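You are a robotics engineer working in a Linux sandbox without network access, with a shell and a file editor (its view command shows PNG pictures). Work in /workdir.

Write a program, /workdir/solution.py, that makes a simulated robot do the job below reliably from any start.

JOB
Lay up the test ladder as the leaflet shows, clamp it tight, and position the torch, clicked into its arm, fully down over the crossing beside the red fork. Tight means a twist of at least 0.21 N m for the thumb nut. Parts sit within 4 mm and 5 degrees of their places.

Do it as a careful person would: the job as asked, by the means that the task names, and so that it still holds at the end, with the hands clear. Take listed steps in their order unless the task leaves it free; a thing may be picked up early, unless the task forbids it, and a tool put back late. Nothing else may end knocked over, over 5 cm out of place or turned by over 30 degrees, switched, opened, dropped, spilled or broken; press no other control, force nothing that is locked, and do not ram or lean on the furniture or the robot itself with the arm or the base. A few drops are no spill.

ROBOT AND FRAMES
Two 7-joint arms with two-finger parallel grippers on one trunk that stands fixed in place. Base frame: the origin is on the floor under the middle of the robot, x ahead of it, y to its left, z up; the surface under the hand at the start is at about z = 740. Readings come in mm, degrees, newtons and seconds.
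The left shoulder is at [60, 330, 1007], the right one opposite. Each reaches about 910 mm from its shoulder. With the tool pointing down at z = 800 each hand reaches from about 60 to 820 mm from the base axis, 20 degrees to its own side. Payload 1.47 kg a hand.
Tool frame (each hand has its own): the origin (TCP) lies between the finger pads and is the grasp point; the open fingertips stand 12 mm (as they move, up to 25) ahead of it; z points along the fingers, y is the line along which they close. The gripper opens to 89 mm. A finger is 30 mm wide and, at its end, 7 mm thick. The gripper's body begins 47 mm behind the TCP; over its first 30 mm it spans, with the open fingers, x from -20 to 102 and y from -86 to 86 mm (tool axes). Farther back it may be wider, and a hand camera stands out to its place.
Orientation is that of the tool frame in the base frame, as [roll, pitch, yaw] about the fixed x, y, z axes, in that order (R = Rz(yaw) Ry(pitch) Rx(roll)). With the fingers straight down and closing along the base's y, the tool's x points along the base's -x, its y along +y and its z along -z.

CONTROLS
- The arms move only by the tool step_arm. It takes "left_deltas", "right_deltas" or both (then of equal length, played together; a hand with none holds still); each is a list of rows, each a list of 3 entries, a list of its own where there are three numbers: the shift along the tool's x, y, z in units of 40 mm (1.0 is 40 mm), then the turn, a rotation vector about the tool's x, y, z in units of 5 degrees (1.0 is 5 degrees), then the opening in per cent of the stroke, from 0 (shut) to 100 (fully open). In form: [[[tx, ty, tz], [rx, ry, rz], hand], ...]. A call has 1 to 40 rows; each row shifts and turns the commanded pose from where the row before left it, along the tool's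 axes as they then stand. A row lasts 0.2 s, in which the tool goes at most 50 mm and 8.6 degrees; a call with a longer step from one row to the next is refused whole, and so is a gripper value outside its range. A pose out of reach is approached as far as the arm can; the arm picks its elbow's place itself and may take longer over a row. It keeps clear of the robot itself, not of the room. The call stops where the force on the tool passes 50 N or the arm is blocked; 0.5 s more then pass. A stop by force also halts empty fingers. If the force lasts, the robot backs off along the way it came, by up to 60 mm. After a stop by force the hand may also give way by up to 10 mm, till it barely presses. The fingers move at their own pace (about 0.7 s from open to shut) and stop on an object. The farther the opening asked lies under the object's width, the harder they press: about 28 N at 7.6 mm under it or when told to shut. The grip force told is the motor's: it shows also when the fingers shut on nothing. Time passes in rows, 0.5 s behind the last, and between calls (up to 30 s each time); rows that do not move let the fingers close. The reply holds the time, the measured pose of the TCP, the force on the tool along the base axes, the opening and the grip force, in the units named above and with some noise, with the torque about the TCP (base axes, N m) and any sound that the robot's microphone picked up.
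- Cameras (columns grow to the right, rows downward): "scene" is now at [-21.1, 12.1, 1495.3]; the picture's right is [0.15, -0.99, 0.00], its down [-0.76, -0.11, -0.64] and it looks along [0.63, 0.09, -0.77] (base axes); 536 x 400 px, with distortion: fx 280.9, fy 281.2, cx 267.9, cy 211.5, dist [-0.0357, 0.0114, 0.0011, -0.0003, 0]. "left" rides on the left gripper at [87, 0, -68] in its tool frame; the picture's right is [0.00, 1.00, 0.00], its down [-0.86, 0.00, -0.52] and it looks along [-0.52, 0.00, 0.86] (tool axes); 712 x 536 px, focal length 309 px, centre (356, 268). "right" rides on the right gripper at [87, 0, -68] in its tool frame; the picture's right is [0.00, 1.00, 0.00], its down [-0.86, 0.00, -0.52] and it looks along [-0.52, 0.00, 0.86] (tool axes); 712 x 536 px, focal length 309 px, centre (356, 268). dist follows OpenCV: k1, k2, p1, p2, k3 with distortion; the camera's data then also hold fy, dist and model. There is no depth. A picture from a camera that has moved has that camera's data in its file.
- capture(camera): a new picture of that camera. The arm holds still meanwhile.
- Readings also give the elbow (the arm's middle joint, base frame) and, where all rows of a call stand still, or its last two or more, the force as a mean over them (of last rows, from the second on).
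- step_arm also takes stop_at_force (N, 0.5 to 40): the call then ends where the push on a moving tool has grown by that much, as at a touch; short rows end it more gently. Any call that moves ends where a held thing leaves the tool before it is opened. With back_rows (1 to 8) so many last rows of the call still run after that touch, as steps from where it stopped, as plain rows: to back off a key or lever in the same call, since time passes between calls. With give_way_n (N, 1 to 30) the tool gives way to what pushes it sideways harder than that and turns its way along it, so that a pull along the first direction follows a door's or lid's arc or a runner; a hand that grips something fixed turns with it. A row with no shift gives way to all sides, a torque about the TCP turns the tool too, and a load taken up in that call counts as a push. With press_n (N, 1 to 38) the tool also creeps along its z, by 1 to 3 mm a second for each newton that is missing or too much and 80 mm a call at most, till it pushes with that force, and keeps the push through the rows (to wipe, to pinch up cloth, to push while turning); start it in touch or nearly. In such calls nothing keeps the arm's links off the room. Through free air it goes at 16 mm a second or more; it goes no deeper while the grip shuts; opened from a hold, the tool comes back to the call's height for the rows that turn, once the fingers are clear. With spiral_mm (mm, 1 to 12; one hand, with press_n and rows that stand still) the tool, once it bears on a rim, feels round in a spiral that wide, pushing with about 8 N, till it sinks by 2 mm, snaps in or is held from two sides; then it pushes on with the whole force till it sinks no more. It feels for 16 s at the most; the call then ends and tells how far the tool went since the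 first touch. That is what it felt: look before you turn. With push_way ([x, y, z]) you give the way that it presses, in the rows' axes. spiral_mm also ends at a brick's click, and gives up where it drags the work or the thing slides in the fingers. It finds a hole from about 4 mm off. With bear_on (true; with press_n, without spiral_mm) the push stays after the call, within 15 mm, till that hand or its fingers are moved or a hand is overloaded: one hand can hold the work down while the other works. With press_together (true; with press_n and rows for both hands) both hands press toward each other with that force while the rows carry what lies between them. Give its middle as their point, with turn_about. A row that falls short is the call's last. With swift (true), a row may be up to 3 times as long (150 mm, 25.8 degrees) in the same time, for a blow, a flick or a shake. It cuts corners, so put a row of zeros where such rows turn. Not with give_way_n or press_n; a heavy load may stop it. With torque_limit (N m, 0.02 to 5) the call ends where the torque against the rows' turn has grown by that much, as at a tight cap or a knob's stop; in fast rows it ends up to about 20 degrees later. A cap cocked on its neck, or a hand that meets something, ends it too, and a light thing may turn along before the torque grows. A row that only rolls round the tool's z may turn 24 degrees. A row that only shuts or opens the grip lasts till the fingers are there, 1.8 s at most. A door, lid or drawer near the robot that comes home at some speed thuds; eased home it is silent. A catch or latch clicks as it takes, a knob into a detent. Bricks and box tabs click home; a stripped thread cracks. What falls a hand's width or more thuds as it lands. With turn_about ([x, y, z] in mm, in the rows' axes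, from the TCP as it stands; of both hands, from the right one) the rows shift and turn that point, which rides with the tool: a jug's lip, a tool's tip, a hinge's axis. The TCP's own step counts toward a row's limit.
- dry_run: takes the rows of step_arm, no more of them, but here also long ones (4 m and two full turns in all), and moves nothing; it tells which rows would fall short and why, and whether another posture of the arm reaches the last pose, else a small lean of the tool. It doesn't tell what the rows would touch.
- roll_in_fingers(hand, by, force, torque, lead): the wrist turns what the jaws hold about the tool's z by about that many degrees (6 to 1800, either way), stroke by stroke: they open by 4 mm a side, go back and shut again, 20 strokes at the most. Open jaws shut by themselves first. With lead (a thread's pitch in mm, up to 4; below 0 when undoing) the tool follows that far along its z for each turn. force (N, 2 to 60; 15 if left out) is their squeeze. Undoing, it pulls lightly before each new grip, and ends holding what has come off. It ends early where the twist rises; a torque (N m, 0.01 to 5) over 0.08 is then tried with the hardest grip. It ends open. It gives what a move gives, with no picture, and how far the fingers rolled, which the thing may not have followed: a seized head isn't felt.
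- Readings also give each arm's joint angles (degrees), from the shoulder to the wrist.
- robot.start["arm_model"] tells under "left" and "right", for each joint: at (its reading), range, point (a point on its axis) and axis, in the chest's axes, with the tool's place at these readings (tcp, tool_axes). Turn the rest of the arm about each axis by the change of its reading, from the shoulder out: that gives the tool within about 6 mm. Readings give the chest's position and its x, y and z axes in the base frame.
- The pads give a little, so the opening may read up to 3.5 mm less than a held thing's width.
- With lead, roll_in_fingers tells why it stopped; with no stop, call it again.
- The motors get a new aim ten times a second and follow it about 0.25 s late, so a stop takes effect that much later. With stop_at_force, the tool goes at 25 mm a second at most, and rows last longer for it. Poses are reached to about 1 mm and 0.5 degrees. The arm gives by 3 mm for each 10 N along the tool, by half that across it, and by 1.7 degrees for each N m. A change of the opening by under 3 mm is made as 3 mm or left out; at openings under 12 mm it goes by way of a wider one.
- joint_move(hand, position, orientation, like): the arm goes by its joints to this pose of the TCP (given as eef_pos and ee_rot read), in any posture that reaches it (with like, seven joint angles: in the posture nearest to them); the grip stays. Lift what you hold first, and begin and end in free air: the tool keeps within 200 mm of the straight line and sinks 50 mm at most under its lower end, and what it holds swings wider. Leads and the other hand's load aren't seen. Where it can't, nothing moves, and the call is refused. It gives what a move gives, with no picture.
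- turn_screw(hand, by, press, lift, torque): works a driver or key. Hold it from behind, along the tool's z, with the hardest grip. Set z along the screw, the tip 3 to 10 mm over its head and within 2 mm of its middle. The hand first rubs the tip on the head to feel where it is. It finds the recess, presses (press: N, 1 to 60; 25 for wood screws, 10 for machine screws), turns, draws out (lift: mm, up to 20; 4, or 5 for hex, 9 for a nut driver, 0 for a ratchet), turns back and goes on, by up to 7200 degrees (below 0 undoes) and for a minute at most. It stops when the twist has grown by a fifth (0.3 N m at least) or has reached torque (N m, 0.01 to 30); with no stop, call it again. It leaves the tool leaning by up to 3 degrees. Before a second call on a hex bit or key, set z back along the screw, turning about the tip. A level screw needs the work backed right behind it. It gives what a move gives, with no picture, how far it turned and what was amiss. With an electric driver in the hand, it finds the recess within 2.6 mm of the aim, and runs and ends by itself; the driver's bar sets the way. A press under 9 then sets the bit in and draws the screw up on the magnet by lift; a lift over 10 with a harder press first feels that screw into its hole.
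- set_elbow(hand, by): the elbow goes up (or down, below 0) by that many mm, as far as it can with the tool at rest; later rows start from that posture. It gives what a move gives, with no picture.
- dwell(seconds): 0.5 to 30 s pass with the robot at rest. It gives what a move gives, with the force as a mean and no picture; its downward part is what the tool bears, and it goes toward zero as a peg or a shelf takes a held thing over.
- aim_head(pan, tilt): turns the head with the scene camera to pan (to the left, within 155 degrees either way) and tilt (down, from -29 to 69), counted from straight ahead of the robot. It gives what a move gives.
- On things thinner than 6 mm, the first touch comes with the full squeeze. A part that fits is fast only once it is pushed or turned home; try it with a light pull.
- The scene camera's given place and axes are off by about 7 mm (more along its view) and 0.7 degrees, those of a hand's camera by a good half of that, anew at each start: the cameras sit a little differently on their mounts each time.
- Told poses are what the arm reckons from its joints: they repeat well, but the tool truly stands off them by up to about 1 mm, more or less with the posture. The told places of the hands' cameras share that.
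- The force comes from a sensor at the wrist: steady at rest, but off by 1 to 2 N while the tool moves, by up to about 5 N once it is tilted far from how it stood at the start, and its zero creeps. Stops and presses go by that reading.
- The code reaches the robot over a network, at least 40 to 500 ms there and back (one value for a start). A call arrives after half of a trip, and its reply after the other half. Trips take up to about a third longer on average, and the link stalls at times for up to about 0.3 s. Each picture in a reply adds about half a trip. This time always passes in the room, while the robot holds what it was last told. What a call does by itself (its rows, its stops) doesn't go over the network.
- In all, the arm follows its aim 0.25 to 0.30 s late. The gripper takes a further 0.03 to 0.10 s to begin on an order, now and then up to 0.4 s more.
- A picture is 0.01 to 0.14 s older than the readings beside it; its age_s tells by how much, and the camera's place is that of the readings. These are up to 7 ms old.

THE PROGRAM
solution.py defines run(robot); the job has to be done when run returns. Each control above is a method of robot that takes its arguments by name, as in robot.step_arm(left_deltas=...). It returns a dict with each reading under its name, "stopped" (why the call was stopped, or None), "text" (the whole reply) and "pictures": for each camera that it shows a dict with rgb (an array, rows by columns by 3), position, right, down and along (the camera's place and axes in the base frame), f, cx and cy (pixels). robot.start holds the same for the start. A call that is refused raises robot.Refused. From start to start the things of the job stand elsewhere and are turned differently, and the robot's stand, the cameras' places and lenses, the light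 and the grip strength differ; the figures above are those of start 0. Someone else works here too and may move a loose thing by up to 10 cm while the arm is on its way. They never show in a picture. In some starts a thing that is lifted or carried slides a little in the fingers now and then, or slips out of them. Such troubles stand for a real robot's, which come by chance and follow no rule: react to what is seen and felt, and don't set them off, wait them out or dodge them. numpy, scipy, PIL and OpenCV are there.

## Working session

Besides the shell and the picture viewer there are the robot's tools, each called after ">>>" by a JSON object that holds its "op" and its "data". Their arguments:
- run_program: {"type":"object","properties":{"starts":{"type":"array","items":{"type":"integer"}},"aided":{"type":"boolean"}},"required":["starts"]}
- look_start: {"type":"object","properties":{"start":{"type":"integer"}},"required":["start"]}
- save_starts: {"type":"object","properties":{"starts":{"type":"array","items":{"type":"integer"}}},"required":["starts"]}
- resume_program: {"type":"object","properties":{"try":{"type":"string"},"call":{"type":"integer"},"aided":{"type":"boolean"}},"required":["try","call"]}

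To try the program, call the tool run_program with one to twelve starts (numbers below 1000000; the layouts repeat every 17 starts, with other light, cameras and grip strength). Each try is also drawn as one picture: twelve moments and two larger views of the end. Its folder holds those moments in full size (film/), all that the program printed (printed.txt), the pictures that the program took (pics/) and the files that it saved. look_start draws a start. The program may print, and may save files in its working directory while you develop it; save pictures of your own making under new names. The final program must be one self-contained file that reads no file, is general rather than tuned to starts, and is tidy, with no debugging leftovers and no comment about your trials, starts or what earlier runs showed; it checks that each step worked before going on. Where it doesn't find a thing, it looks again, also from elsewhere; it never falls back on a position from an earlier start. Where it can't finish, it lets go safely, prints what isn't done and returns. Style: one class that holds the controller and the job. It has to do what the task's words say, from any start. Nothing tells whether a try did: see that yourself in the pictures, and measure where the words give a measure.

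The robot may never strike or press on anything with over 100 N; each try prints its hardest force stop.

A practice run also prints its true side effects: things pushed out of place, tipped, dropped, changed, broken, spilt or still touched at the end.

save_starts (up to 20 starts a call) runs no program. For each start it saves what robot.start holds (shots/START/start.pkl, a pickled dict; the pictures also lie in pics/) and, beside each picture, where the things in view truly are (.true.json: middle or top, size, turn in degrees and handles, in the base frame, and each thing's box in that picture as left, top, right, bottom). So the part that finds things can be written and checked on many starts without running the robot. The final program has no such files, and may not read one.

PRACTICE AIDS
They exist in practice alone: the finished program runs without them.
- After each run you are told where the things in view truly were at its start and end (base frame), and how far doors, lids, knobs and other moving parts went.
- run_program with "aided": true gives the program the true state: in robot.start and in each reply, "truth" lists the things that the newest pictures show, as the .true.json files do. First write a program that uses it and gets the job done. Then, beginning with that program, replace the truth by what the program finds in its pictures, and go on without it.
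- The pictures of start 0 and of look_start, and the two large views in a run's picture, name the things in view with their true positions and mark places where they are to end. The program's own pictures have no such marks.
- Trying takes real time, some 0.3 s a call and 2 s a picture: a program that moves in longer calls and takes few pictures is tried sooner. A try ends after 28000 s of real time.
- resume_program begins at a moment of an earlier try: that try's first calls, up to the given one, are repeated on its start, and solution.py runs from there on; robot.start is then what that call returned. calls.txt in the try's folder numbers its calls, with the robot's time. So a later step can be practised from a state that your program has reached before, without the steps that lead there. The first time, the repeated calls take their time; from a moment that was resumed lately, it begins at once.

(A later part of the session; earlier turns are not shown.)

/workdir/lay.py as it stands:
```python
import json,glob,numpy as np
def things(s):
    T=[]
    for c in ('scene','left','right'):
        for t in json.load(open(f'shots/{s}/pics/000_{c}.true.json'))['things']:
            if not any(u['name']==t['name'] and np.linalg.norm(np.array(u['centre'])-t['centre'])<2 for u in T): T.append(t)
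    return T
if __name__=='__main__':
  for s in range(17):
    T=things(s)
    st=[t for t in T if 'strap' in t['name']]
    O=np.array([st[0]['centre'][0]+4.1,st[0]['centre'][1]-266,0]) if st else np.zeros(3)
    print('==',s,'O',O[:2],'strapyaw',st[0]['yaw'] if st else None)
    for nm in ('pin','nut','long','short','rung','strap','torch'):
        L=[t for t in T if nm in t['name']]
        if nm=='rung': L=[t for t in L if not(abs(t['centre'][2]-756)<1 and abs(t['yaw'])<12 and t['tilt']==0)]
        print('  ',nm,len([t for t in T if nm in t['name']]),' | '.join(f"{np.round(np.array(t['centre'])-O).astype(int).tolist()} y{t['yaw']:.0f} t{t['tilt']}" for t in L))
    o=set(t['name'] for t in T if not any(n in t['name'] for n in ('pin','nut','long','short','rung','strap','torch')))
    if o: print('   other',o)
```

```bash
mkdir -p /workdir/src && cd /workdir/src && cat > a_head.py <<'E'
"""Lay up the test ladder in its jig, clamp it, and set the torch over the marked crossing.

Lengths are in mm, angles in degrees, poses are 4x4 matrices. Unless a name says otherwise they
are in the jig frame: its origin lies under the middle of the two outer pin holes, x points from
the inner forks to the outer ones, and z is the height over the floor.

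The hand cameras are first calibrated on the jig. Parts are found by colour and measured by fitting
their outlines to several pictures; grasps and paths are chosen against a solid model of the bench.
"""
from itertools import product
from types import SimpleNamespace as Record

import cv2
import numpy as np
from scipy.spatial.transform import Rotation

X, Y, Z = np.eye(3)
HANDS = ("left", "right")
STROKE = 88.9
CAMERA = np.array([87.0, 0.0, -68.0])
BENCH, PLATE = 740.0, 760.0
BENCH_X, BENCH_Y = (-215.0, 430.0), (-700.0, 690.0)
ARC_CENTRE = -471.2
FORK_ANGLES = (16.5, 11.0, 5.5, 0.0, -5.5, -11.0, -16.5)
RED_FORK = -11.0
MAST = np.array([60.0, -260.0])
HOLDER = np.array([139.5, -148.2])
GREEN, GREY, BLUE, RED, DARK, STEEL, OTHER = range(7)


# ---------------------------------------------------------------- poses and solids

def unit(vectors):
    return vectors / np.maximum(np.linalg.norm(vectors, axis=-1, keepdims=True), 1e-9)


def dot(first, second):
    return np.sum(first * second, axis=-1)


def ramp(values, zero, one):
    return np.clip((values - zero) / (one - zero), 0, 1)


def angle_between(first, second):
    return np.degrees(np.arccos(np.clip(dot(unit(first), unit(second)), -1, 1)))


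def shift(x, y, z):
    pose = np.eye(4)
    pose[:3, 3] = x, y, z
    return pose


def turn(axis, angle=1.0):
    pose = np.eye(4)
    pose[:3, :3] = Rotation.from_rotvec(np.asarray(axis, float) * angle, degrees=True).as_matrix()
    return pose


def swing(first, second):
    """The smallest turn that takes one direction to another."""
    across = np.cross(first, second)
    if np.linalg.norm(across) < 1e-6:
        across = np.cross(first, [0.6, 0.64, 0.48])
    return turn(unit(across), angle_between(first, second))


def turn_vector(pose):
    return Rotation.from_matrix(pose[..., :3, :3]).as_rotvec(degrees=True)


def apply(pose, points):
    return points @ pose[:3, :3].T + pose[:3, 3]


def on_arc(angle, radius, height):
    """The frame at this place on the jig's arcs, with x pointing outward."""
    return shift(ARC_CENTRE, 0, height) @ turn(Z, angle) @ shift(radius, 0, 0)


def taper(first, second, tint=OTHER):
    """The solid between two level rectangles, each given as (xs, ys, z)."""
    corners = [(x, y, z) for xs, ys, z in (first, second) for x in xs for y in ys]
    normals = unit(np.array([X, Y, Z, Y + Z, Y - Z]))
    return Record(corners=np.array(corners, float), normals=normals, tint=tint)


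def block(xs, ys, zs, tint=OTHER):
    return taper((xs, ys, zs[0]), (xs, ys, zs[1]), tint)


def rod(radius, zs, tint=OTHER):
    """A cylinder about the z axis, or a cone if two radii are given."""
    angles = np.linspace(0, 2 * np.pi, 24, endpoint=False)
    corners = [(r * np.cos(a), r * np.sin(a), z) for r, z in zip(np.broadcast_to(radius, 2), zs) for a in angles]
    return Record(corners=np.array(corners), normals=unit(np.array([X, Y, Z, X + Y, X - Y])), tint=tint)


def placed(pose, solids):
    return [Record(corners=apply(pose, s.corners), normals=s.normals @ pose[:3, :3].T, tint=s.tint) for s in solids]


def bent(radius, half_angle, count, make):
    """Solids along an arc that passes the origin along z and bulges toward x."""
    step = 2 * half_angle / count
    half = radius * np.tan(np.radians(step / 2))
    return [solid for k in range(count) for solid in
            placed(along_arc(radius, step * (k + 0.5) - half_angle), [make((-half, half))])]


def along_arc(radius, angle):
    return shift(-radius, 0, 0) @ turn(Y, -angle) @ shift(radius, 0, 0)


def skin(solids, spacing):
    """Points all over these solids."""
    points = []
    for solid in solids:
        if len(solid.corners) == 8:
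            grid = solid.corners.reshape(2, 2, 2, 3)
        else:
            grid = solid.corners.reshape(2, -1, 3)[:, ::3]
        for axis in range(3 if grid.ndim == 4 else 1):
            first, last = np.take(grid, 0, axis), np.take(grid, 1, axis)
            count = int(np.ceil(np.linalg.norm(last - first, axis=-1).max() / spacing)) + 1
            grid = np.linspace(first, last, count, axis=axis)
        outer = np.ones(grid.shape[:-1], bool)
        if grid.ndim == 4:
            outer[1:-1, 1:-1, 1:-1] = False
        points.append(grid[outer])
    return np.concatenate(points)


def bundle(solids):
    """Solids as arrays: each is the space between five pairs of planes."""
    spans = [solid.corners @ solid.normals.T for solid in solids]
    return Record(normals=np.array([solid.normals for solid in solids]),
                  near=np.array([span.min(0) for span in spans]), far=np.array([span.max(0) for span in spans]),
                  low=np.array([solid.corners.min(0) for solid in solids]),
                  high=np.array([solid.corners.max(0) for solid in solids]))


def clearance(points, world, enough=15.0):
    """The least distance from these points to the bundled solids, as far as it is under `enough`."""
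    close = np.flatnonzero(np.all((world.low < points.max(0) + enough) & (world.high > points.min(0) - enough), 1))
    if not len(close):
        return enough
    points = points[points[:, 2] < world.high[close, 2].max() + enough]
    pairs = np.ones((len(points), len(close)), bool)
    for axis in range(3):
        pairs &= points[:, axis, None] > world.low[close, axis] - enough
        pairs &= points[:, axis, None] < world.high[close, axis] + enough
    point, solid = np.nonzero(pairs)
    solid = close[solid]
    along = np.einsum("ij,ikj->ik", points[point], world.normals[solid])
    return np.maximum(along - world.far[solid], world.near[solid] - along).max(1).min(initial=enough)


def hit_depths(origin, rays, normals, near, far):
    """How far along each ray the solid between these planes begins; infinite for a miss."""
    rates = normals @ rays.T
    rates[np.abs(rates) < 1e-9] = 1e-9
    first, second = (near - normals @ origin)[:, None] / rates, (far - normals @ origin)[:, None] / rates
    enter, leave = np.minimum(first, second).max(0), np.maximum(first, second).min(0)
    return np.where((enter < leave) & (enter > 0), enter, np.inf)


# ---------------------------------------------------------------- what things look like

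def fingertip(gap):
    """How far the fingertips stand ahead of the TCP."""
    return np.sqrt(55.0 ** 2 - (gap / 2 - 9) ** 2) - 29.6


def finger_solids(gap):
    tip, inner = fingertip(gap), gap / 2
    return [solid for side in (0, 180) for solid in placed(turn(Z, side), [
        block((-15, 15), (inner, inner + 7), (tip - 7.5, tip)),
        block((-15, 15), (inner, inner + 13.7), (tip - 41, tip - 7.5))])]


def linkage_solids(gap):
    tip, inner = fingertip(gap), gap / 2
    knee_y, knee_z = 56 + 0.39 * gap, tip - 61 - 0.25 * gap
    return [solid for side in (0, 180) for solid in placed(turn(Z, side), [
        taper(((-15, 15), (inner + 2, inner + 17), tip - 40), ((-15, 15), (inner + 2, knee_y), knee_z)),
        taper(((-10, 10), (40, knee_y), knee_z), ((-10, 10), (40, 58), -92))])]


HAND_BODY = [taper(((-25, 25), (-58, 58), -44), ((-42, 42), (-54, 54), -150)),
             block((-43, 43), (-58, 58), (-190, -150)), block((-60, -30), (-22, 22), (-122, -78)),
             block((72, 118), (-21, 21), (-103, -58)), block((35, 80), (-9, 9), (-132, -82))]
PLATE_SOLID = block((-139, 91), (-210, 210), (BENCH, PLATE), GREY)
RAIL_SOLID = block((120, 160), (-178, 202), (BENCH, 756), BLUE)
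HOLES = [on_arc(angle, radius, PLATE) for angle in (13.75, -13.75) for radius in (485, 425)]
STUDS = [on_arc(angle, 455, 0) for angle in (21, -21)]


def fixture_solids():
    """Everything on the bench that stays where it is."""
    solids = [block(BENCH_X, BENCH_Y, (BENCH - 40, BENCH), GREEN), PLATE_SOLID, RAIL_SOLID,
              block((15, 105), (-310, -210), (BENCH, PLATE), GREY)]
    for angle, (radius, flip) in product(FORK_ANGLES, ((522, 0), (388, 180))):
        tint = RED if (angle, radius) == (RED_FORK, 522) else DARK
        solids += placed(on_arc(angle, radius, PLATE) @ turn(Z, flip), [
            block((0, 12), (5, 10.5), (0, 26), tint), block((0, 12), (-10.5, -5), (0, 26), tint),
            block((12, 17.5), (-10.5, 10.5), (0, 26), tint)])
    for side in (1, -1):
        for radius in (513.2, 396.8):
            solids += placed(on_arc(13.75 * side, radius, PLATE), [block((-5.2, 5.2), (-7, 7), (0, 14), DARK)])
        for radius in (500, 410):
            solids += placed(on_arc(20.2 * side, radius, PLATE), [block((-8, 8), (0, 10 * side), (0, 14), DARK)])
        for x in (77, -125):
            solids += placed(shift(x, 196 * side, PLATE), [rod(9, (0, 7), STEEL)])
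    for stud in STUDS:
        solids += placed(stud, [rod(10, (PLATE, 782), DARK), rod(4, (782, 805), STEEL)])
    for y in (-15, -71):
        solids += placed(shift(140, y, 0), [rod(3, (756, 768), STEEL)])
    solids += placed(shift(*HOLDER, 0), [rod(17, (756, 840), DARK)])
    solids += [block((x - 8, x + 8), (222, 425), (BENCH, 752), DARK) for x in (-130, -4, 122)]
    solids += [block((-190, 90), (y - 8, y + 8), (BENCH, 752), DARK) for y in (-370, -440)]
    return solids + placed(shift(*MAST, 0), [rod(35, (PLATE, 766), DARK), rod(26, (766, 787), RED)])


def stand_solids(angle, slide):
    """The mast with its carriage and boom, swung clockwise by `angle`, the boom drawn out by `slide`."""
    solids = [block((-14, 14), (-14, 14), (787, 946), STEEL), block((-18, 18), (-18, 18), (820, 828), DARK),
              block((-17, 17), (-17, 17), (946, 951), DARK), block((-20, 20), (-53, 19), (868, 914), RED)]
    solids += placed(shift(0, -38, 0), [rod(11, (914, 950), DARK)])
    solids += placed(shift(-slide, -38, 0), [block((-86, 126), (-10, 10), (881, 901), STEEL),
                                             block((126, 132), (-13, 13), (878, 904), DARK)])
    solids += placed(shift(-103 - slide, -38, 0), [rod(19, (879, 903), DARK)])
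    return placed(shift(*MAST, 0) @ turn(Z, -angle), solids)
E
cd /workdir; python3 -c "
import sys;sys.path.insert(0,'src')
from a_head import *
s=fixture_solids();print(len(s),len(skin(finger_solids(20),4)),len(skin(linkage_solids(20),8)),len(skin(HAND_BODY,14)))
import time;w=bundle(s+stand_solids(0,0));P=np.concatenate([skin(finger_solids(20),4),skin(linkage_solids(20),8),skin(HAND_BODY,14)])
T=shift(29,0,790)@turn(Y,180)@turn(Z,90);t=time.time()
for i in range(100):c=clearance(apply(T,P),w)
print(c,(time.time()-t)*10,'ms')
"
```

```text
72 712 588 804
-1.8999999999999915 0.5701684951782227 ms
```

```bash
cd /workdir/src && cat > b_view.py <<'E'


# ---------------------------------------------------------------- pictures

def make_view(picture):
    told = np.eye(4)
    told[:3] = np.column_stack([picture[key] for key in ("right", "down", "along", "position")])
    rgb = np.asarray(picture["rgb"])
    lens = np.array([[picture["f"], 0, picture["cx"]], [0, picture.get("fy", picture["f"]), picture["cy"]], [0, 0, 1]])
    if picture.get("dist") is not None:
        rgb = cv2.undistort(rgb, lens, np.asarray(picture["dist"], float))
    return Record(rgb=rgb, told=told, pose=told, focal=np.diag(lens)[:2], centre=lens[:2, 2] - 0.5, maps={})


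def project(view, points):
    """Pixels and depths of points."""
    local = (points - view.pose[:3, 3]) @ view.pose[:3, :3]
    return local[..., :2] / np.maximum(local[..., 2:], 1.0) * view.focal + view.centre, local[..., 2]


def rays_through(view, pixels):
    """Rays of depth one."""
    flat = (pixels - view.centre) / view.focal
    return np.concatenate([flat, np.ones_like(flat[..., :1])], -1) @ view.pose[:3, :3].T


def at_height(view, pixels, height):
    rays = rays_through(view, pixels)
    return view.pose[:3, 3] + rays * ((height - view.pose[2, 3]) / np.minimum(rays[..., 2], -1e-3))[..., None]


def sample(image, pixels, outside=0, blend=True):
    """The image's values at a two-dimensional array of pixels."""
    return cv2.remap(image, np.clip(pixels, -9e3, 9e3).astype(np.float32), None,
                     cv2.INTER_LINEAR if blend else cv2.INTER_NEAREST, borderValue=[outside] * 4)


def render(view, solids):
    """Depth and tint of the solids in this view, at half its size."""
    height, width = view.rgb.shape[0] // 2, view.rgb.shape[1] // 2
    rays = rays_through(view, np.dstack(np.meshgrid(np.arange(width), np.arange(height))) * 2 + 0.5)
    depth, tint = np.full((height, width), 5e3, np.float32), np.full((height, width), OTHER, np.uint8)
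    world = bundle(solids)
    for k, solid in enumerate(solids):
        pixels, depths = project(view, solid.corners)
        left, top = np.clip(pixels.min(0) / 2 - 1, 0, (width, height)).astype(int)
        right, bottom = np.clip(pixels.max(0) / 2 + 2, 0, (width, height)).astype(int)
        if depths.min() < 1 < depths.max():
            left, top, right, bottom = 0, 0, width, height
        window = np.s_[top:bottom, left:right]
        if depths.max() > 1 and depth[window].size:
            hits = hit_depths(view.pose[:3, 3], rays[window].reshape(-1, 3), world.normals[k], world.near[k],
                              world.far[k]).reshape(depth[window].shape)
            tint[window][hits < depth[window]] = solid.tint
            depth[window] = np.minimum(depth[window], hits)
    return depth, tint


def shades(rgb):
    """Brightness, redness and blueness on a logarithmic scale; the last two are measured against green."""
    red, green, blue = cv2.split(np.log(rgb.astype(np.float32) + 6))
    return green, red - green, blue - green


def outline(view, solids, spacing):
    """Points on the silhouette of convex solids, and the silhouette's outward normals there."""
    points, normals, hulls = [np.zeros((0, 3))], [np.zeros((0, 2))], []
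    for solid in solids:
        pixels, depths = project(view, solid.corners)
        if depths.min() < 15:
            continue
        first = cv2.convexHull(pixels.astype(np.float32), returnPoints=False).ravel()
        second = np.roll(first, -1)
        sides = pixels[second] - pixels[first]
        lengths = np.maximum(np.linalg.norm(sides, axis=1), 1e-6)
        outward = sides[:, ::-1] * (1, -1) / lengths[:, None]
        ends = np.cumsum(lengths)
        marks = np.arange(spacing / 2, ends[-1], spacing)
        side = np.searchsorted(ends, marks)
        back = ((ends[side] - marks) / lengths[side])[:, None]
        points.append(solid.corners[second[side]] * (1 - back) + solid.corners[first[side]] * back)
        normals.append(outward[side])
        hulls.append((outward, dot(outward, pixels[first])))
    points, normals = np.concatenate(points), np.concatenate(normals)
    beyond = project(view, points)[0] + normals
    free = np.ones(len(points), bool)
    for outward, offsets in hulls:
        free &= (beyond @ outward.T - offsets).max(1) > 0.3
    return points[free], normals[free]


def find_edges(view, solids, likeness, reach, spacing=3.0):
    """Where the picture shows the unhidden silhouette of the solids, within `reach` pixels of its place.

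    `likeness` holds two maps: how like the thing's colour each pixel is, and where that tells nothing.
    """
    like, mute = likeness
    points, normals = outline(view, solids, spacing)
    pixels, depths = project(view, points)
    if len(points):
        probes = pixels[:, None] + normals[:, None] * np.array([-1.0, 3.0])[:, None]
        open_to_view = sample(view.depth, probes / 2 - 0.25, blend=False).min(1) > depths - 4
        open_to_view &= sample(mute, probes / 2 - 0.25, 1, blend=False)[:, 1] == 0
        points, normals, pixels = points[open_to_view], normals[open_to_view], pixels[open_to_view]
    if not len(points):
        return Record(points=points, normals=normals, pixels=pixels, offsets=np.zeros(0), strength=np.zeros(0))
    steps = np.arange(-reach - 4, reach + 5)
    profiles = sample(like, pixels[:, None] + normals[:, None] * steps[:, None]).astype(np.float32) / 255
    kernel = np.array([[0.5, 1, 1, 0, -1, -1, -0.5]], np.float32) / 2.5
    drops = cv2.filter2D(profiles, -1, kernel)[:, 3:-3]
    best = 1 + np.argmax(drops[:, 1:-1] * (1 - 0.35 * (steps[4:-4] / reach) ** 2), 1)
    before, peak, after = (drops[np.arange(len(best)), best + k] for k in (-1, 0, 1))
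    offsets = best - reach - 1 + np.clip((after - before) / np.maximum(4 * peak - 2 * before - 2 * after, 1e-3), -1, 1)
    return Record(points=points, normals=normals, pixels=pixels + normals * offsets[:, None], offsets=offsets,
                  strength=ramp(peak, 0.15, 0.6))


def match_jig(view):
    """The jig's rough pose in the base frame by the colours of plate, rail and bench, and how well they match."""
    cell = 6.0
    xs, ys = np.arange(-100, 1200, cell), np.arange(-1100, 1100, cell)
    pixels = project(view, np.dstack([*np.meshgrid(xs, ys, indexing="ij"), np.full((len(xs), len(ys)), PLATE)]))[0]
    light, red, blue = shades(cv2.blur(view.rgb, (3, 3)))
    layers = np.dstack([0.3 * light, -(red + blue), 0.6 * (blue - red)])
    seen = sample(np.ones_like(light), pixels)[..., None]
    plan = sample(layers - np.median(layers, (0, 1)), pixels) * seen
    grid = np.dstack(np.meshgrid(*[np.arange(-45, 46) * cell] * 2, indexing="ij"))
    best = (-1.0, None)
    for yaw in range(-45, 46, 3):
        x, y = np.moveaxis(grid @ turn(Z, yaw)[:2, :2], 2, 0)
        pattern = np.zeros((*x.shape, 3), np.float32)
        pattern[:] = 0.0, 0.45, 0.05
        pattern[(x > -139) & (x < 91) & (abs(y) < 210)] = 0.12, 0.05, 0.0
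        pattern[(x > 118) & (x < 160) & (y > -178) & (y < 202)] = -0.05, 0.15, 0.55
        known = (x > -185) & (x < 200) & (abs(y) < 235)
        pattern = (pattern - pattern[known].mean(0)) * known[..., None]
        scores = cv2.matchTemplate(plan, pattern, cv2.TM_CCORR) / np.sum(pattern ** 2)
        row, column = np.unravel_index(scores.argmax(), scores.shape)
        if scores.max() > best[0]:
            best = float(scores.max()), shift(xs[row + 45], ys[column + 45], 0) @ turn(Z, yaw)
    return best
E
cd /workdir; cat > t2.py <<'E'
exec(open('src/a_head.py').read()+open('src/b_view.py').read())
import pickle,time
from lay import things
for s in range(37):
    d=pickle.load(open(f'shots/{s}/start.pkl','rb'));st=[t for t in things(s) if 'strap' in t['name']][0]['centre'];O=np.array([st[0]+4.1,st[1]-266])
    o=[];t=time.time()
    for c in ('scene','left','right'):
        sc,T=match_jig(make_view(d['pictures'][c]))
        o.append(f"{sc:.2f} {np.round(T[:2,3]-O).astype(int)} {turn_vector(T)[2]:.0f}".ljust(24))
    print(s,*o,round(time.time()-t,1))
E
python3 t2.py
```

```text
0 0.48 [-316 -502] 3       0.53 [-4  2] 0           0.49 [8 8] 0             1.3
1 0.59 [-8 14] 0           0.54 [4 8] 0             0.60 [-2 -4] 0           1.3
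2 0.51 [-14 -12] 0         0.63 [-2  0] 0           0.56 [-2 -6] 0           1.3
3 0.48 [ -6 -25] 0         0.65 [-6  5] 0           0.34 [258 -49] -45       1.2
4 0.63 [-12   6] 0         0.65 [-6  0] 0           0.64 [0 6] 0             1.4
5 0.63 [-22 -18] 0         0.53 [2 6] 0             0.46 [-4  0] 0           1.4
6 0.56 [-8 -2] 0           0.62 [-2 -2] 0           0.48 [-8 -2] -3          1.4
7 0.60 [8 6] 0             0.54 [2 6] 0             0.43 [-4  0] -3          1.3
8 0.58 [ 6 -8] 0           0.53 [-6 -2] 0           0.60 [ 0 -8] 0           1.3
9 0.46 [ -4 -11] 0         0.65 [2 1] 0             0.30 [ 152 -125] -45     1.4
10 0.61 [-18   0] 0         0.66 [0 0] 0             0.43 [  0 -12] -3        1.5
11 0.55 [-28   4] 0         0.64 [-4 -2] 0           0.52 [-4  4] 0           1.3
12 0.58 [-14   9] 0         0.60 [-2  9] 0           0.45 [-14  -9] 0         1.1
13 0.65 [-16  12] 0         0.61 [2 6] 0             0.29 [  56 -156] 45      1.3
14 0.46 [-14   7] 0         0.58 [4 1] 0             0.50 [-2 -5] 0           1.2
15 0.46 [-329 -507] -3      0.51 [ -5 -21] 0         0.47 [-11 -27] 0         1.3
16 0.62 [-4 -8] 0           0.66 [-4 -2] 0           0.33 [  14 -110] 9       1.2
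17 0.46 [-322 -484] 3       0.51 [-4  2] 0           0.45 [-4 -4] 0           1.4
18 0.59 [4 7] 0             0.60 [4 7] 0             0.47 [-14 -35] -3        1.3
19 0.56 [ 10 -12] 0         0.61 [-8  0] 0           0.57 [-8 -6] 0           1.4
20 0.52 [12  0] 0           0.62 [12  0] 0           0.35 [258 -60] -45       1.4
21 0.62 [-18   6] 0         0.65 [0 6] 0             0.62 [ 6 -6] 0           1.6
22 0.63 [2 0] 0             0.65 [-4  0] 0           0.53 [-4 -6] 0           1.3
23 0.55 [-2 -9] 0           0.61 [-2 -3] 0           0.56 [-2 -9] 0           1.3
24 0.62 [-10  -6] 0         0.59 [8 0] 0             0.60 [-4 -6] 0           1.3
25 0.57 [-6 -2] 0           0.61 [0 4] 0             0.59 [ 6 -2] 0           1.4
26 0.50 [-10  80] 0         0.66 [2 2] 0             0.31 [308 -82] -45       1.3
27 0.60 [-6  0] 0           0.65 [-6  0] 0           0.57 [-6 -6] 0           1.3
28 0.46 [-328 -476] -3      0.59 [-4 -2] 0           0.44 [-10  -8] 0         1.3
29 0.47 [10 -3] 0           0.60 [4 3] 0             0.30 [346 -33] -30       1.3
30 0.59 [20  6] 0           0.66 [-10   0] 0         0.46 [ -4 -12] 0         1.4
31 0.57 [-8 -6] 0           0.59 [-8 -6] 0           0.53 [-8 -6] 0           1.3
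32 0.46 [-317 -489] -3      0.51 [ -5 -21] 0         0.45 [  1 -27] 0         1.2
33 0.63 [-22  10] 0         0.68 [-4 -2] 0           0.45 [-4 -2] 0           1.4
34 0.47 [-304 -473] 3       0.56 [-4  7] 0           0.42 [-4 -5] 0           1.5
35 0.61 [ -8 -10] 0         0.53 [-8  2] 0           0.48 [ -2 -16] -3        1.3
36 0.59 [-20  18] 0         0.61 [4 0] 0             0.48 [-2 -6] -3          1.3
```

```bash
cd /workdir/src && cat > c_move.py <<'E'


# ---------------------------------------------------------------- the robot at work

class LadderJob:
    """The controller of both arms and the job that they do."""

    def __init__(self, robot):
        self.robot, self.readings = robot, robot.start
        chest = np.array(robot.start["chest position"])
        self.shoulders = {hand: chest + robot.start["arm_model"][hand]["point"][0] for hand in HANDS}
        self.aims = {hand: self.told_pose(hand) for hand in HANDS}
        self.gaps = {hand: STROKE for hand in HANDS}
        self.jig = {hand: np.eye(4) for hand in HANDS}
        self.mounts = {hand: np.eye(4) for hand in HANDS}
        self.balances = {hand: np.zeros(3) for hand in HANDS}
        self.hands, self.parked, self.parts = list(HANDS), set(), []
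        self.fixtures, self.stand = fixture_solids(), stand_solids(0, 0)
        self.leaflet = leaflet_solids(shift(205, 60, BENCH), 330)
        self.skins = {}

    # ------------------------------------------------------------ moving

    def call(self, control, **arguments):
        self.readings = getattr(self.robot, control)(**arguments)
        return self.readings["stopped"]

    def told_pose(self, hand):
        """The tool's pose in the base frame."""
        pose = shift(*self.readings[hand + "_eef_pos"])
        pose[:3, :3] = Rotation.from_euler("xyz", self.readings[hand + "_ee_rot"], degrees=True).as_matrix()
        return pose

    def pose(self, hand):
        return np.linalg.inv(self.jig[hand]) @ self.told_pose(hand)

    def aim(self, hand):
        return np.linalg.inv(self.jig[hand]) @ self.aims[hand]

    def gap(self, hand):
        return self.readings[hand + "_finger_gap"]

    def posture(self, hand, poses):
        """How an arm with its elbow up would stand at these poses, and how near it is to its limits."""
        shoulder = apply(np.linalg.inv(self.jig[hand]), self.shoulders[hand])
        across, along = poses[..., :3, 0], poses[..., :3, 2]
        forearm = behind = poses[..., :3, 3] - 247 * along - shoulder
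        for _ in range(4):
            out = unit(forearm - dot(forearm, along)[..., None] * along)
            wrist = behind - 76 * out
            span = np.linalg.norm(wrist, axis=-1, keepdims=True)
            line = wrist / span
            up = unit(Z - line * line[..., 2:])
            bend = np.arccos(np.clip((span ** 2 + 351.2 ** 2 - 297.7 ** 2) / (702.4 * span), -1, 1)) + np.radians(12.75)
            forearm = np.cos(bend) * line - np.sin(bend) * up
        span = span[..., 0]
        roll = np.degrees(np.arctan2(dot(np.cross(across, out), along), dot(out, across)))
        twist, pitch = angle_between(np.cross(forearm, along), np.cross(up, line)), angle_between(forearm, along)
        strain = np.max([ramp(span, 600, 640), ramp(span, 290, 220), ramp(abs(roll), 120, 166),
                         ramp(twist, 60, 110), ramp(pitch, 30, 12), ramp(pitch, 130, 160)], 0)
        return Record(strain=strain, roll=roll, wrist=wrist + shoulder, forearm=forearm)

    def leg(self, hand, start, end, roll, step=38.0):
        """Poses from start to end that keep the last joint, now at `roll`, within its range; and its last angle."""
        lean = swing(start[:3, 2], end[:3, 2])
        spin = turn_vector(np.linalg.inv(lean @ start) @ end)[2]
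        wanted = float(self.posture(hand, end).roll)
        if abs(wanted - roll + spin) > 200:
            spin -= 360 * np.sign(wanted - roll + spin)
        way, lean = end[:3, 3] - start[:3, 3], turn_vector(lean)
        count = int(np.ceil(max(np.linalg.norm(way) / step, np.hypot(np.linalg.norm(lean), spin) / 6.6, 1)))
        shares = np.arange(1, count + 1)[:, None] / count
        shares = (shares + shares ** 2 * (3 - 2 * shares)) / 2
        poses = np.tile(np.eye(4), (count, 1, 1))
        poses[:, :3, :3] = (Rotation.from_rotvec(shares * lean, degrees=True).as_matrix() @ start[:3, :3]
                            @ Rotation.from_rotvec(shares * spin * Z, degrees=True).as_matrix())
        poses[:, :3, 3] = start[:3, 3] + shares * way
        return poses, wanted

    def path(self, hand, start, stops, step=38.0):
        roll, poses = float(self.posture(hand, start).roll), []
        if np.allclose(start, self.aim(hand), atol=0.01):
            roll += 360 * round((self.readings[hand + "_joint angles"][6] - roll) / 360)
        for stop in stops:
            leg, roll = self.leg(hand, start, stop, roll, step)
            poses, start = poses + list(leg), stop
        return np.array(poses)

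    def rows(self, hand, poses):
        steps = np.linalg.inv([self.aim(hand), *poses[:-1]]) @ poses
        opening = float(np.clip(100 * self.gaps[hand] / STROKE, 0, 100))
        return [[(step[:3, 3] / 40).tolist(), (spin / 5).tolist(), opening] for step, spin in zip(steps, turn_vector(steps))]

    def play(self, hand, poses, **options):
        """Run the tool through these poses; tells why it stopped, if it did."""
        self.parked.discard(hand)
        rows, stopped = self.rows(hand, poses), None
        while rows and not stopped:
            stopped, rows = self.call("step_arm", **{hand + "_deltas": rows[:40]}, **options), rows[40:]
        self.aims[hand] = self.jig[hand] @ poses[-1]
        miss = np.linalg.inv(poses[-1]) @ self.pose(hand)
        if stopped or np.linalg.norm(miss[:3, 3]) > 1.6 or np.linalg.norm(turn_vector(miss)) > 1.0:
            self.aims[hand] = self.told_pose(hand)
        return stopped

    def move(self, hand, *stops, step=38.0):
        """Go through free air."""
        stopped = self.play(hand, np.array([*self.path(hand, self.aim(hand), stops, step), stops[-1]]), stop_at_force=None)
        if stopped:
            raise RuntimeError(f"the {hand} hand was stopped: {stopped}")
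        miss = np.linalg.inv(stops[-1]) @ self.pose(hand)
        if np.linalg.norm(miss[:3, 3]) > 8 or np.linalg.norm(turn_vector(miss)) > 4:
            raise RuntimeError(f"the {hand} hand fell short of its goal")

    def feel(self, hand, goal, force=4.0):
        """Go slowly toward the goal till something is touched; tells how far short of it the tool stands."""
        stopped = self.play(hand, self.path(hand, self.aim(hand), [goal], 4.0), stop_at_force=force)
        if stopped and "as much as was asked" not in stopped:
            raise RuntimeError(f"the {hand} hand was stopped: {stopped}")
        return float(np.linalg.norm(self.pose(hand)[:3, 3] - goal[:3, 3]))

    def set_gap(self, hand, gap):
        self.gaps[hand] = gap
        self.play(hand, np.array([self.aim(hand)] * 2))

    # ------------------------------------------------------------ keeping clear

    def world(self, *left_out):
        """All known solids but those of the parts left out."""
        loose = [solid for part in self.parts if not any(part is other for other in left_out)
                 for solid in placed(part.pose, part.kind.solids)]
        return bundle(self.fixtures + self.stand + self.leaflet + loose)

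    def hand_points(self, gap):
        gap = round(gap)
        if gap not in self.skins:
            self.skins[gap] = np.concatenate(
                [skin(finger_solids(gap), 4), skin(linkage_solids(gap), 8), skin(HAND_BODY, 14)])
        return self.skins[gap]

    def room(self, hand, poses, points, world, needed=-np.inf):
        """The least clearance of these points of the tool, and of the wrist, along the poses."""
        arm, least = self.posture(hand, poses), np.inf
        for pose, wrist, forearm in zip(poses, arm.wrist, arm.forearm):
            balls = np.array([apply(pose, -220 * Z), apply(pose, -255 * Z), wrist, wrist - 70 * forearm, wrist - 140 * forearm])
            least = min(least, clearance(apply(pose, points), world), clearance(balls, world, 70) - 55)
            if least < needed:
                break
        return least

    def route(self, hand, start, end, points, world, carrying=False):
        """The stops of a low, clear way between two poses, or None."""
        shoulder = apply(np.linalg.inv(self.jig[hand]), self.shoulders[hand])
        needed = min(12.0, self.room(hand, np.array([start, end]), points, world) - 1.5)
        allowed = max(0.99, self.posture(hand, start).strain + 0.01)
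        ways = [[end]]
        for rise, pull in sorted(product((0, 30, 60, 100, 140, 190, 250), (0, 60, 130, 200)), key=lambda way: way[0] + 0.4 * way[1]):
            stops = [start.copy(), end.copy()]
            for stop in stops:
                nearest = min(stop[0, 3], -140) if carrying else -np.inf
                stop[:2, 3] += pull * unit(shoulder[:2] - stop[:2, 3])
                stop[0, 3], stop[2, 3] = max(stop[0, 3], nearest), max(start[2, 3], end[2, 3]) + rise
            ways.append([stop for stop, old in zip(stops, (start, end)) if not np.allclose(stop, old, atol=0.5)] + [end])
        for stops in ways:
            poses = self.path(hand, start, stops, 18.0)
            if self.posture(hand, poses).strain.max() <= allowed and self.room(hand, poses, points, world, needed) >= needed:
                return stops
        return None

    def in_reach(self, hand, stops):
        poses = self.path(hand, self.aim(hand), stops)
        poses = poses[np.unique(np.linspace(0, len(poses) - 1, 40).round().astype(int))]
        return "every row is in reach" in self.robot.dry_run(**{hand + "_deltas": self.rows(hand, poses)})

    def travel(self, hand, goal, load=None):
        """Go to a pose by a clear way; `load` is the part in the hand."""
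        self.park(other_hand(hand))
        points = self.hand_points(max(self.gap(hand), self.gaps[hand]))
        if load:
            points = np.concatenate([points, apply(load.held, load.kind.points)])
        stops = self.route(hand, self.aim(hand), goal, points, self.world(load), load is not None)
        if stops is None:
            raise RuntimeError(f"the {hand} hand has no clear way")
        self.move(hand, *stops)

    def park(self, hand):
        """Take an idle hand up and aside, out of the other's way."""
        if hand in self.parked:
            return
        side = 1 if hand == "left" else -1
        goal = np.linalg.inv(self.jig[hand]) @ shift(270, 470 * side, 1080) @ turn(Z, 100 * side) @ turn(Y, 180)
        self.gaps[hand] = STROKE if self.gaps[hand] == 0 else self.gaps[hand]
        stops = self.route(hand, self.aim(hand), goal, self.hand_points(self.gaps[hand]), self.world())
        self.move(hand, *(stops or [shift(0, 0, 80) @ self.aim(hand), goal]))
        self.parked.add(hand)
E
cat > d_look.py <<'E'

    # ------------------------------------------------------------ looking

    def look(self, hand):
        view = make_view(self.robot.capture(camera=hand)["pictures"][hand])
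        view.hand, view.gap, view.tool = hand, self.gap(hand), self.told_pose(hand)
        return self.prepare(view)

    def prepare(self, view):
        """Give a view its calibrated pose, what the fixtures would look like in it, and its colour balance."""
        to_jig = np.linalg.inv(self.jig[view.hand])
        view.pose = to_jig @ view.told @ self.mounts[view.hand]
        hand = placed(to_jig @ view.tool, finger_solids(view.gap) + linkage_solids(view.gap) + HAND_BODY[:1])
        depth, view.tint = render(view, self.fixtures + self.stand + self.leaflet + hand)
        view.depth, view.maps = cv2.erode(depth, np.ones((3, 3))), {}
        bench = view.tint == GREEN
        if bench.sum() > 4000:
            self.balances[view.hand] = np.array([np.median(layer[bench]) for layer in shades(view.rgb[::2, ::2])]) - BENCH_SHADES
        view.balance = self.balances[view.hand]
        return view

    def viewpoints(self, hand, target, distance, direction=-Z, insist=1.0, apart_from=(), roll=None):
        """Tool poses from which the hand's camera sees the target, the handiest first.

        The camera should look along `direction`, and from another side than the views in `apart_from`.
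        """
        here = self.aim(hand)
        turns = np.array([here[:3, :3], *LOOKING_TURNS])[:, None]
        rays = np.array([unit(np.array([-np.tan(back), np.tan(side), 1]))
                         for back, side in product(np.radians([4, 18, 32]), np.radians([0, -22, 22]))])
        sights = np.einsum("tsij,sj->tsi", turns, rays)
        poses = np.tile(np.eye(4), (*sights.shape[:2], 1, 1))
        poses[..., :3, :3], poses[..., :3, 3] = turns, target - distance * sights - turns @ CAMERA
        poses, sights = poses.reshape(-1, 4, 4), sights.reshape(-1, 3)
        arm = self.posture(hand, poses)
        costs = (insist * angle_between(sights, direction) + 0.25 * angle_between(poses[:, :3, 2], -Z) + 30 * arm.strain
                 + 0.04 * np.linalg.norm(poses[:, :3, 3] - here[:3, 3], axis=1)
                 + np.tile(np.abs(rays[:, 1]), len(turns)) * 12)
        if roll is None:
            costs += 0.1 * abs(arm.roll - self.readings[hand + "_joint angles"][6]) + 0.15 * angle_between(poses[:, :3, 2], here[:3, 2])
        else:
            costs += 0.6 * abs(arm.roll - roll)
        for view in apart_from:
            costs += 3 * np.maximum(0, 30 - angle_between(sights, target - view.pose[:3, 3]))
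        world, points = self.world(), self.hand_points(max(self.gap(hand), self.gaps[hand]))
        walls = bundle(self.fixtures + self.stand + self.leaflet)
        for k in np.argsort(costs):
            if arm.strain[k] < 0.9 and poses[k, 2, 3] > 840 and self.room(hand, poses[k:k + 1], points, world) > 14 \
                    and clearance(target - np.outer(np.arange(25, distance, 6), sights[k]), walls, 5) > 2:
                yield poses[k]

    def look_at(self, hand, target, distance, **wishes):
        """Take a picture of the target; None if this hand cannot."""
        self.park(other_hand(hand))
        points = self.hand_points(max(self.gap(hand), self.gaps[hand]))
        for _, pose in zip(range(8), self.viewpoints(hand, np.asarray(target, float), distance, **wishes)):
            stops = self.route(hand, self.aim(hand), pose, points, self.world())
            if stops and self.in_reach(hand, stops):
                self.move(hand, *stops)
                return self.look(hand)
        return None

    def nearest_hands(self, point):
        return sorted(self.hands, key=lambda hand: np.linalg.norm(apply(self.jig[hand], point) - self.shoulders[hand]))

    # ------------------------------------------------------------ the jig and the cameras

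    def calibrate(self, hand, views, reaches):
        """Fit the jig's pose and the camera's mount to the plate, the rail and the holes; tells how well they fit."""
        landmarks = [([PLATE_SOLID], "plate", 9, 0.5), ([RAIL_SOLID], "rail", 9, 0.5)]
        landmarks += [(placed(hole, [rod(5.5, (-0.1, 0))]), "hole", 3, 1.0) for hole in HOLES]
        jig = self.jig[hand]
        centre = shift(0, 0, PLATE)
        spread = np.array([30, 30, 10, 0.15, 0.15, 5, 4, 4, 4, 0.4, 0.4, 0.4])

        def settle(values):
            self.jig[hand] = jig @ centre @ shift(*values[:3]) @ turn(values[3:6]) @ np.linalg.inv(centre)
            self.mounts[hand] = shift(*values[6:9]) @ turn(values[9:])
            for view in views:
                view.pose = np.linalg.inv(self.jig[hand]) @ view.told @ self.mounts[hand]

        def misfits(values):
            settle(values)
            return np.concatenate([weight * edges.strength * dot(project(view, edges.points)[0] - edges.pixels, edges.normals)
                                   for view, edges, weight in found] + [2 * values / spread])

        values = np.concatenate([np.zeros(6), self.mounts[hand][:3, 3], turn_vector(self.mounts[hand])])
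        for reach in reaches:
            found = [(view, find_edges(view, solids, likeness(view, colour), reach, spacing), weight)
                     for view in map(self.prepare, views) for solids, colour, spacing, weight in landmarks]
            values = least_squares(misfits, values, loss="soft_l1", f_scale=reach / 6, x_scale=spread, max_nfev=12).x
            settle(values)
        for view in views:
            self.prepare(view)
        return support([edges for _, edges, _ in found])

    def find_jig(self):
        pictures = self.robot.start["pictures"]
        for attempt in range(len(SEARCH_PLACES) + 1):
            views = {name: make_view(picture) for name, picture in pictures.items()}
            for score, pose in sorted((match_jig(view) for view in views.values()), key=lambda match: -match[0]):
                for hand in sorted(HANDS, key=lambda hand: np.linalg.norm(views[hand].told[:2, 3] - pose[:2, 3])):
                    view = views[hand]
                    view.hand, view.gap, view.tool = hand, self.gap(hand), self.told_pose(hand)
                    self.jig[hand], self.mounts[hand] = pose, np.eye(4)
                    if score > 0.35 and self.calibrate(hand, [view], (14, 9, 5, 3)) > 0.55:
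                        self.jig[other_hand(hand)], self.mounts[other_hand(hand)] = self.jig[hand], np.eye(4)
                        return
            if attempt < len(SEARCH_PLACES):
                pictures = self.look_around(*SEARCH_PLACES[attempt])
        raise RuntimeError("the jig was not found")

    def look_around(self, left, right, pan):
        """Pictures of all cameras, with the hands held high at these places across the robot."""
        for hand, across in zip(HANDS, (left, right)):
            self.jig[hand] = np.eye(4)
            self.move(hand, shift(380, across, 1100) @ turn(Z, 60 if hand == "left" else -60) @ turn(Y, 180))
        self.call("aim_head", pan=pan, tilt=52)
        return {name: self.robot.capture(camera=name)["pictures"][name] for name in ("scene", *HANDS)}

    def calibrate_hands(self):
        """Let each hand that reaches the jig look at it from all round; returns the pictures."""
        centre, views = np.array([-29.0, 0.0, PLATE]), []
        self.hands = [hand for hand in self.nearest_hands(centre)
                      if np.linalg.norm((apply(self.jig[hand], centre) - self.shoulders[hand])[:2]) < 800]
        for hand in self.hands[::-1]:
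            side, own = np.sign(self.readings[hand + "_joint angles"][6]), []
            for roll, lean in ((130, 20), (65, 0), (0, 20), (-65, 0), (-130, 20)):
                direction = turn(Z, 1.4 * roll)[:3, :3] @ turn(Y, lean)[:3, :3] @ -Z
                view = self.look_at(hand, centre, 235, direction=direction, insist=0.3, roll=side * roll, apart_from=own[-1:])
                own += [view] if view else []
            if len(own) < 3 or self.calibrate(hand, own, (14, 8, 4, 3)) < 0.6:
                self.hands.remove(hand)
            else:
                views += own
        if not self.hands:
            raise RuntimeError("no hand could measure the jig")
        return views
E
cat >> a_head.py <<'E'


def leaflet_solids(pose, half_width=210):
    """The leaflet on its stand, from the middle of its lower edge."""
    return placed(pose @ turn(Y, 30), [block((0, 60), (-half_width, half_width), (-10, 305))])


def other_hand(hand):
    return HANDS[hand == "left"]


LOOKING_TURNS = [(turn(Z, toward) @ turn(Y, lean) @ turn(Z, yaw - toward) @ turn(Y, 180))[:3, :3]
                 for lean, toward in [(0, 0), *product((18, 36), range(0, 360, 45))] for yaw in range(0, 360, 20)]
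SEARCH_PLACES = ((330, -330, 0), (560, -100, 35), (100, -560, -35))
E
sed -i 's/^from scipy.spatial.transform import Rotation/from scipy.optimize import least_squares\nfrom scipy.spatial.transform import Rotation/' a_head.py
cat > b2_colour.py <<'E'


BENCH_SHADES = np.array([4.8, -0.28, -0.2])


def likeness(view, colour):
    """How like this colour each pixel is, and a half-size map of where fixtures make that meaningless."""
    if colour not in view.maps:
        light, red, blue = (layer - offset for layer, offset in zip(shades(view.rgb), view.balance))
        if colour == "plate":
            like, mute = ramp(red + blue, -0.42, -0.14), view.tint != GREEN
        elif colour == "rail":
            like, mute = ramp(blue, -0.1, 0.3), view.tint != GREEN
        elif colour == "hole":
            around = cv2.morphologyEx(light, cv2.MORPH_CLOSE, np.ones((29, 29)))
            like, mute = ramp(around - light, 0.12, 0.55), view.tint != GREY
        view.maps[colour] = (255 * like).astype(np.uint8), mute.astype(np.uint8)
    return view.maps[colour]


def support(edge_sets):
    """The share of the expected outline that the pictures bear out."""
    return (sum(np.sum(edges.strength * np.exp(-(edges.offsets / 2) ** 2)) for edges in edge_sets)
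            / (5 + sum(len(edges.offsets) for edges in edge_sets)))
E
sed -i 's/stops\[-1\]\]), stop_at_force=None)/stops[-1]]))/' c_move.py
cd /workdir; cat > build.sh <<'E'
cd /workdir; cat $(ls src/*.py | LC_ALL=C sort -V -t_ -k1,1) > job.py
E
mv src/b_view.py src/b1_view.py; sh build.sh; grep -n "^class\|^def likeness\|^def make_view\|^def unit" job.py
cat > t2.py <<'E'
from job import *
import job,pickle,time
from lay import things
for s in range(37):
    d=pickle.load(open(f'shots/{s}/start.pkl','rb'));st=[t for t in things(s) if 'strap' in t['name']][0]['centre'];O=np.array([st[0]+4.1,st[1]-266,0])
    J=LadderJob(Record(start=d)); t=time.time()
    log=[];c=J.calibrate
    def cc(h,v,r):
        x=c(h,v,r);log.append((h,round(x,2)));J.v=v[0];return x
    J.calibrate=cc
    J.find_jig(); v=J.v
    L=shades(v.rgb[::2,::2])
    print(s,log,np.round(J.jig['left'][:3,3]-O,1),np.round(turn_vector(J.jig['left']),1),'bal',np.round(v.balance,2),'plate',np.round([np.median(l[v.tint==GREY])-b for l,b in zip(L,v.balance)],2),'rail',np.round([np.median(l[v.tint==BLUE])-b for l,b in zip(L,v.balance)],2),round(time.time()-t,1))
E
python3 t2.py
```

```text
34:def unit(vectors):
254:def make_view(picture):
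396:def likeness(view, colour):
419:class LadderJob:
0 [('left', np.float64(0.91))] [-4.   1.9 -0.5] [ 0.  -0.   0.2] bal [0.   0.09 0.04] plate [ 5.05 -0.11 -0.1 ] rail [ 4.55 -0.46  0.34] 1.9
1 [('left', np.float64(0.89))] [ 0.7 -0.6 -0.1] [ 0.  -0.  -0.4] bal [-0.31  0.37 -0.11] plate [ 5.36 -0.13 -0.1 ] rail [ 4.75 -0.41  0.33] 2.0
2 [('left', np.float64(0.8))] [-5.7 -1.9  0.4] [-0.  -0.   0.3] bal [-0.11  0.14  0.02] plate [ 5.04 -0.12 -0.1 ] rail [ 4.49 -0.45  0.35] 2.1
3 [('left', np.float64(0.89))] [-7.2  1.7  3.5] [ 0.  -0.  -0.1] bal [0.05 0.07 0.06] plate [ 5.1  -0.12 -0.09] rail [ 4.61 -0.49  0.36] 1.9
4 [('left', np.float64(0.92))] [-4.  -1.4 -0.3] [ 0.  -0.   0.2] bal [0.15 0.09 0.08] plate [ 5.06 -0.12 -0.11] rail [ 4.6  -0.45  0.34] 1.9
5 [('left', np.float64(0.23)), ('right', np.float64(0.14)), ('left', np.float64(0.88))] [-2.5 -0.1  0.7] [ 0. -0. -0.] bal [-0.04  0.08  0.05] plate [ 5.17 -0.11 -0.1 ] rail [ 4.78 -0.42  0.32] 3.3
6 [('left', np.float64(0.85))] [ 6.  -4.6 -1.3] [-0.  -0.   0.3] bal [0.21 0.08 0.08] plate [ 5.04 -0.11 -0.11] rail [ 4.53 -0.45  0.34] 2.0
7 [('left', np.float64(0.9))] [ 2.3  3.  -8.9] [ 0.  -0.  -0.4] bal [0.13 0.06 0.06] plate [ 5.19 -0.12 -0.1 ] rail [ 4.64 -0.46  0.33] 1.9
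8 [('left', np.float64(0.91))] [-7.7 -2.1  3.1] [-0.  -0.  -0.2] bal [0.08 0.12 0.04] plate [ 5.13 -0.12 -0.11] rail [ 4.63 -0.45  0.33] 1.9
9 [('left', np.float64(0.9))] [-0.8  0.3  0. ] [ 0.  -0.  -0.1] bal [0.15 0.14 0.04] plate [ 5.1  -0.13 -0.1 ] rail [ 4.6  -0.46  0.34] 1.9
10 [('left', np.float64(0.92))] [-0.1  1.  -1.6] [-0.  -0.   0.3] bal [-0.12  0.13  0.01] plate [ 5.1  -0.12 -0.1 ] rail [ 4.61 -0.47  0.35] 1.9
11 [('left', np.float64(0.92))] [-4.7 -2.5  5.4] [-0.  -0.  -0.3] bal [0.04 0.1  0.05] plate [ 5.08 -0.12 -0.1 ] rail [ 4.61 -0.48  0.36] 1.9
12 [('left', np.float64(0.89))] [-2.   2.1  3.8] [ 0.  -0.   0.1] bal [0.21 0.11 0.06] plate [ 5.02 -0.11 -0.12] rail [ 4.53 -0.44  0.32] 2.1
13 [('left', np.float64(0.91))] [-3.6  1.4  7. ] [-0.  -0.   0.1] bal [ 0.1  -0.09  0.16] plate [ 5.21 -0.12 -0.1 ] rail [ 4.67 -0.46  0.33] 2.2
14 [('left', np.float64(0.91))] [0.  2.2 5.3] [-0.  -0.  -0.1] bal [0.02 0.15 0.03] plate [ 5.06 -0.12 -0.11] rail [ 4.57 -0.46  0.34] 2.0
15 [('left', np.float64(0.74))] [ -6.  -24.3   6. ] [ 0.  -0.  -0.1] bal [0.17 0.09 0.06] plate [ 5.05 -0.11 -0.11] rail [ 4.35 -0.45  0.34] 2.0
16 [('left', np.float64(0.93))] [-1.8 -2.9 -5.9] [-0.  -0.   0.1] bal [0.16 0.12 0.04] plate [ 5.11 -0.13 -0.1 ] rail [ 4.51 -0.49  0.35] 2.0
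17 [('left', np.float64(0.89))] [ 1.4  0.1 -3.7] [-0.  -0.   0.1] bal [0.01 0.12 0.03] plate [ 5.05 -0.12 -0.1 ] rail [ 4.48 -0.46  0.35] 1.8
18 [('left', np.float64(0.91))] [-1.4  0.1  2.8] [ 0.  -0.  -0.2] bal [-0.11  0.1   0.05] plate [ 5.15 -0.11 -0.11] rail [ 4.72 -0.44  0.34] 1.9
19 [('left', np.float64(0.91))] [ 1.1 -0.8 -3.7] [ 0.  -0.   0.4] bal [-0.06  0.08  0.05] plate [ 5.08 -0.11 -0.11] rail [ 4.59 -0.44  0.34] 2.0
20 [('left', np.float64(0.9))] [ 1.8 -2.9  2.5] [-0. -0. -0.] bal [0.08 0.11 0.03] plate [ 5.09 -0.12 -0.09] rail [ 4.61 -0.49  0.36] 1.9
21 [('left', np.float64(0.9))] [-0.7  2.5  0.4] [ 0.  -0.  -0.4] bal [-0.04  0.08  0.05] plate [ 5.06 -0.12 -0.11] rail [ 4.53 -0.44  0.33] 1.9
22 [('left', np.float64(0.9))] [-6.  -4.7  5.7] [ 0.  -0.  -0.1] bal [0.09 0.07 0.06] plate [ 5.14 -0.11 -0.11] rail [ 4.58 -0.42  0.32] 1.9
23 [('left', np.float64(0.87))] [ 1.9 -3.1 -1.4] [ 0.  -0.   0.1] bal [0.14 0.11 0.04] plate [ 5.03 -0.11 -0.11] rail [ 4.5  -0.44  0.34] 1.9
24 [('left', np.float64(0.9))] [ 0.  -3.5  4.3] [-0.  -0.   0.4] bal [-0.05  0.09  0.05] plate [ 5.12 -0.11 -0.1 ] rail [ 4.64 -0.44  0.33] 2.1
25 [('left', np.float64(0.88))] [-2.3 -0.2  3.5] [-0.  -0.   0.3] bal [0.27 0.17 0.02] plate [ 5.07 -0.12 -0.11] rail [ 4.54 -0.44  0.33] 1.9
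26 [('left', np.float64(0.93))] [-0.7  0.4  1.7] [-0.  -0.   0.3] bal [0.04 0.09 0.05] plate [ 5.12 -0.12 -0.1 ] rail [ 4.62 -0.47  0.35] 2.0
27 [('left', np.float64(0.9))] [-3.4 -3.3 -0.9] [-0.  -0.   0.2] bal [0.01 0.12 0.05] plate [ 5.05 -0.11 -0.11] rail [ 4.58 -0.47  0.34] 2.0
28 [('left', np.float64(0.89))] [-2.5 -2.3  1.6] [ 0.  -0.  -0.4] bal [-0.07  0.17 -0.01] plate [ 5.06 -0.12 -0.11] rail [ 4.57 -0.47  0.36] 1.9
29 [('left', np.float64(0.9))] [-3.2 -1.1  3.5] [ 0. -0.  0.] bal [-0.05  0.13  0.03] plate [ 5.07 -0.11 -0.11] rail [ 4.52 -0.46  0.34] 2.0
30 [('left', np.float64(0.91))] [-2.5  1.4 -5.1] [ 0.  -0.   0.3] bal [0.02 0.1  0.03] plate [ 5.13 -0.12 -0.11] rail [ 4.55 -0.46  0.34] 2.1
31 [('left', np.float64(0.92))] [-8.8 -3.4  1.5] [-0.  -0.  -0.6] bal [0.28 0.1  0.05] plate [ 5.08 -0.12 -0.11] rail [ 4.57 -0.46  0.33] 2.1
32 [('left', np.float64(0.81))] [ -7.4 -25.8  10.3] [ 0.  -0.  -0.3] bal [0.02 0.05 0.07] plate [ 5.06 -0.11 -0.11] rail [ 4.35 -0.46  0.35] 1.9
33 [('left', np.float64(0.93))] [-5.3  1.6 -1.5] [-0.  -0.   0.5] bal [0.03 0.12 0.02] plate [ 5.1  -0.13 -0.09] rail [ 4.54 -0.48  0.36] 1.9
34 [('left', np.float64(0.85))] [-0.4  3.3 -0.7] [ 0.  -0.   0.2] bal [0.03 0.08 0.04] plate [ 5.03 -0.11 -0.1 ] rail [ 4.48 -0.47  0.35] 1.9
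35 [('left', np.float64(0.91))] [-4.4 -3.2 -0.3] [ 0.  -0.  -0.2] bal [-0.16  0.09  0.05] plate [ 5.19 -0.11 -0.11] rail [ 4.73 -0.41  0.33] 1.8
36 [('left', np.float64(0.92))] [ 2.9 -0.2  0.5] [-0.  -0.  -0.2] bal [-0.    0.1   0.05] plate [ 5.07 -0.11 -0.11] rail [ 4.5  -0.43  0.33] 1.8
```

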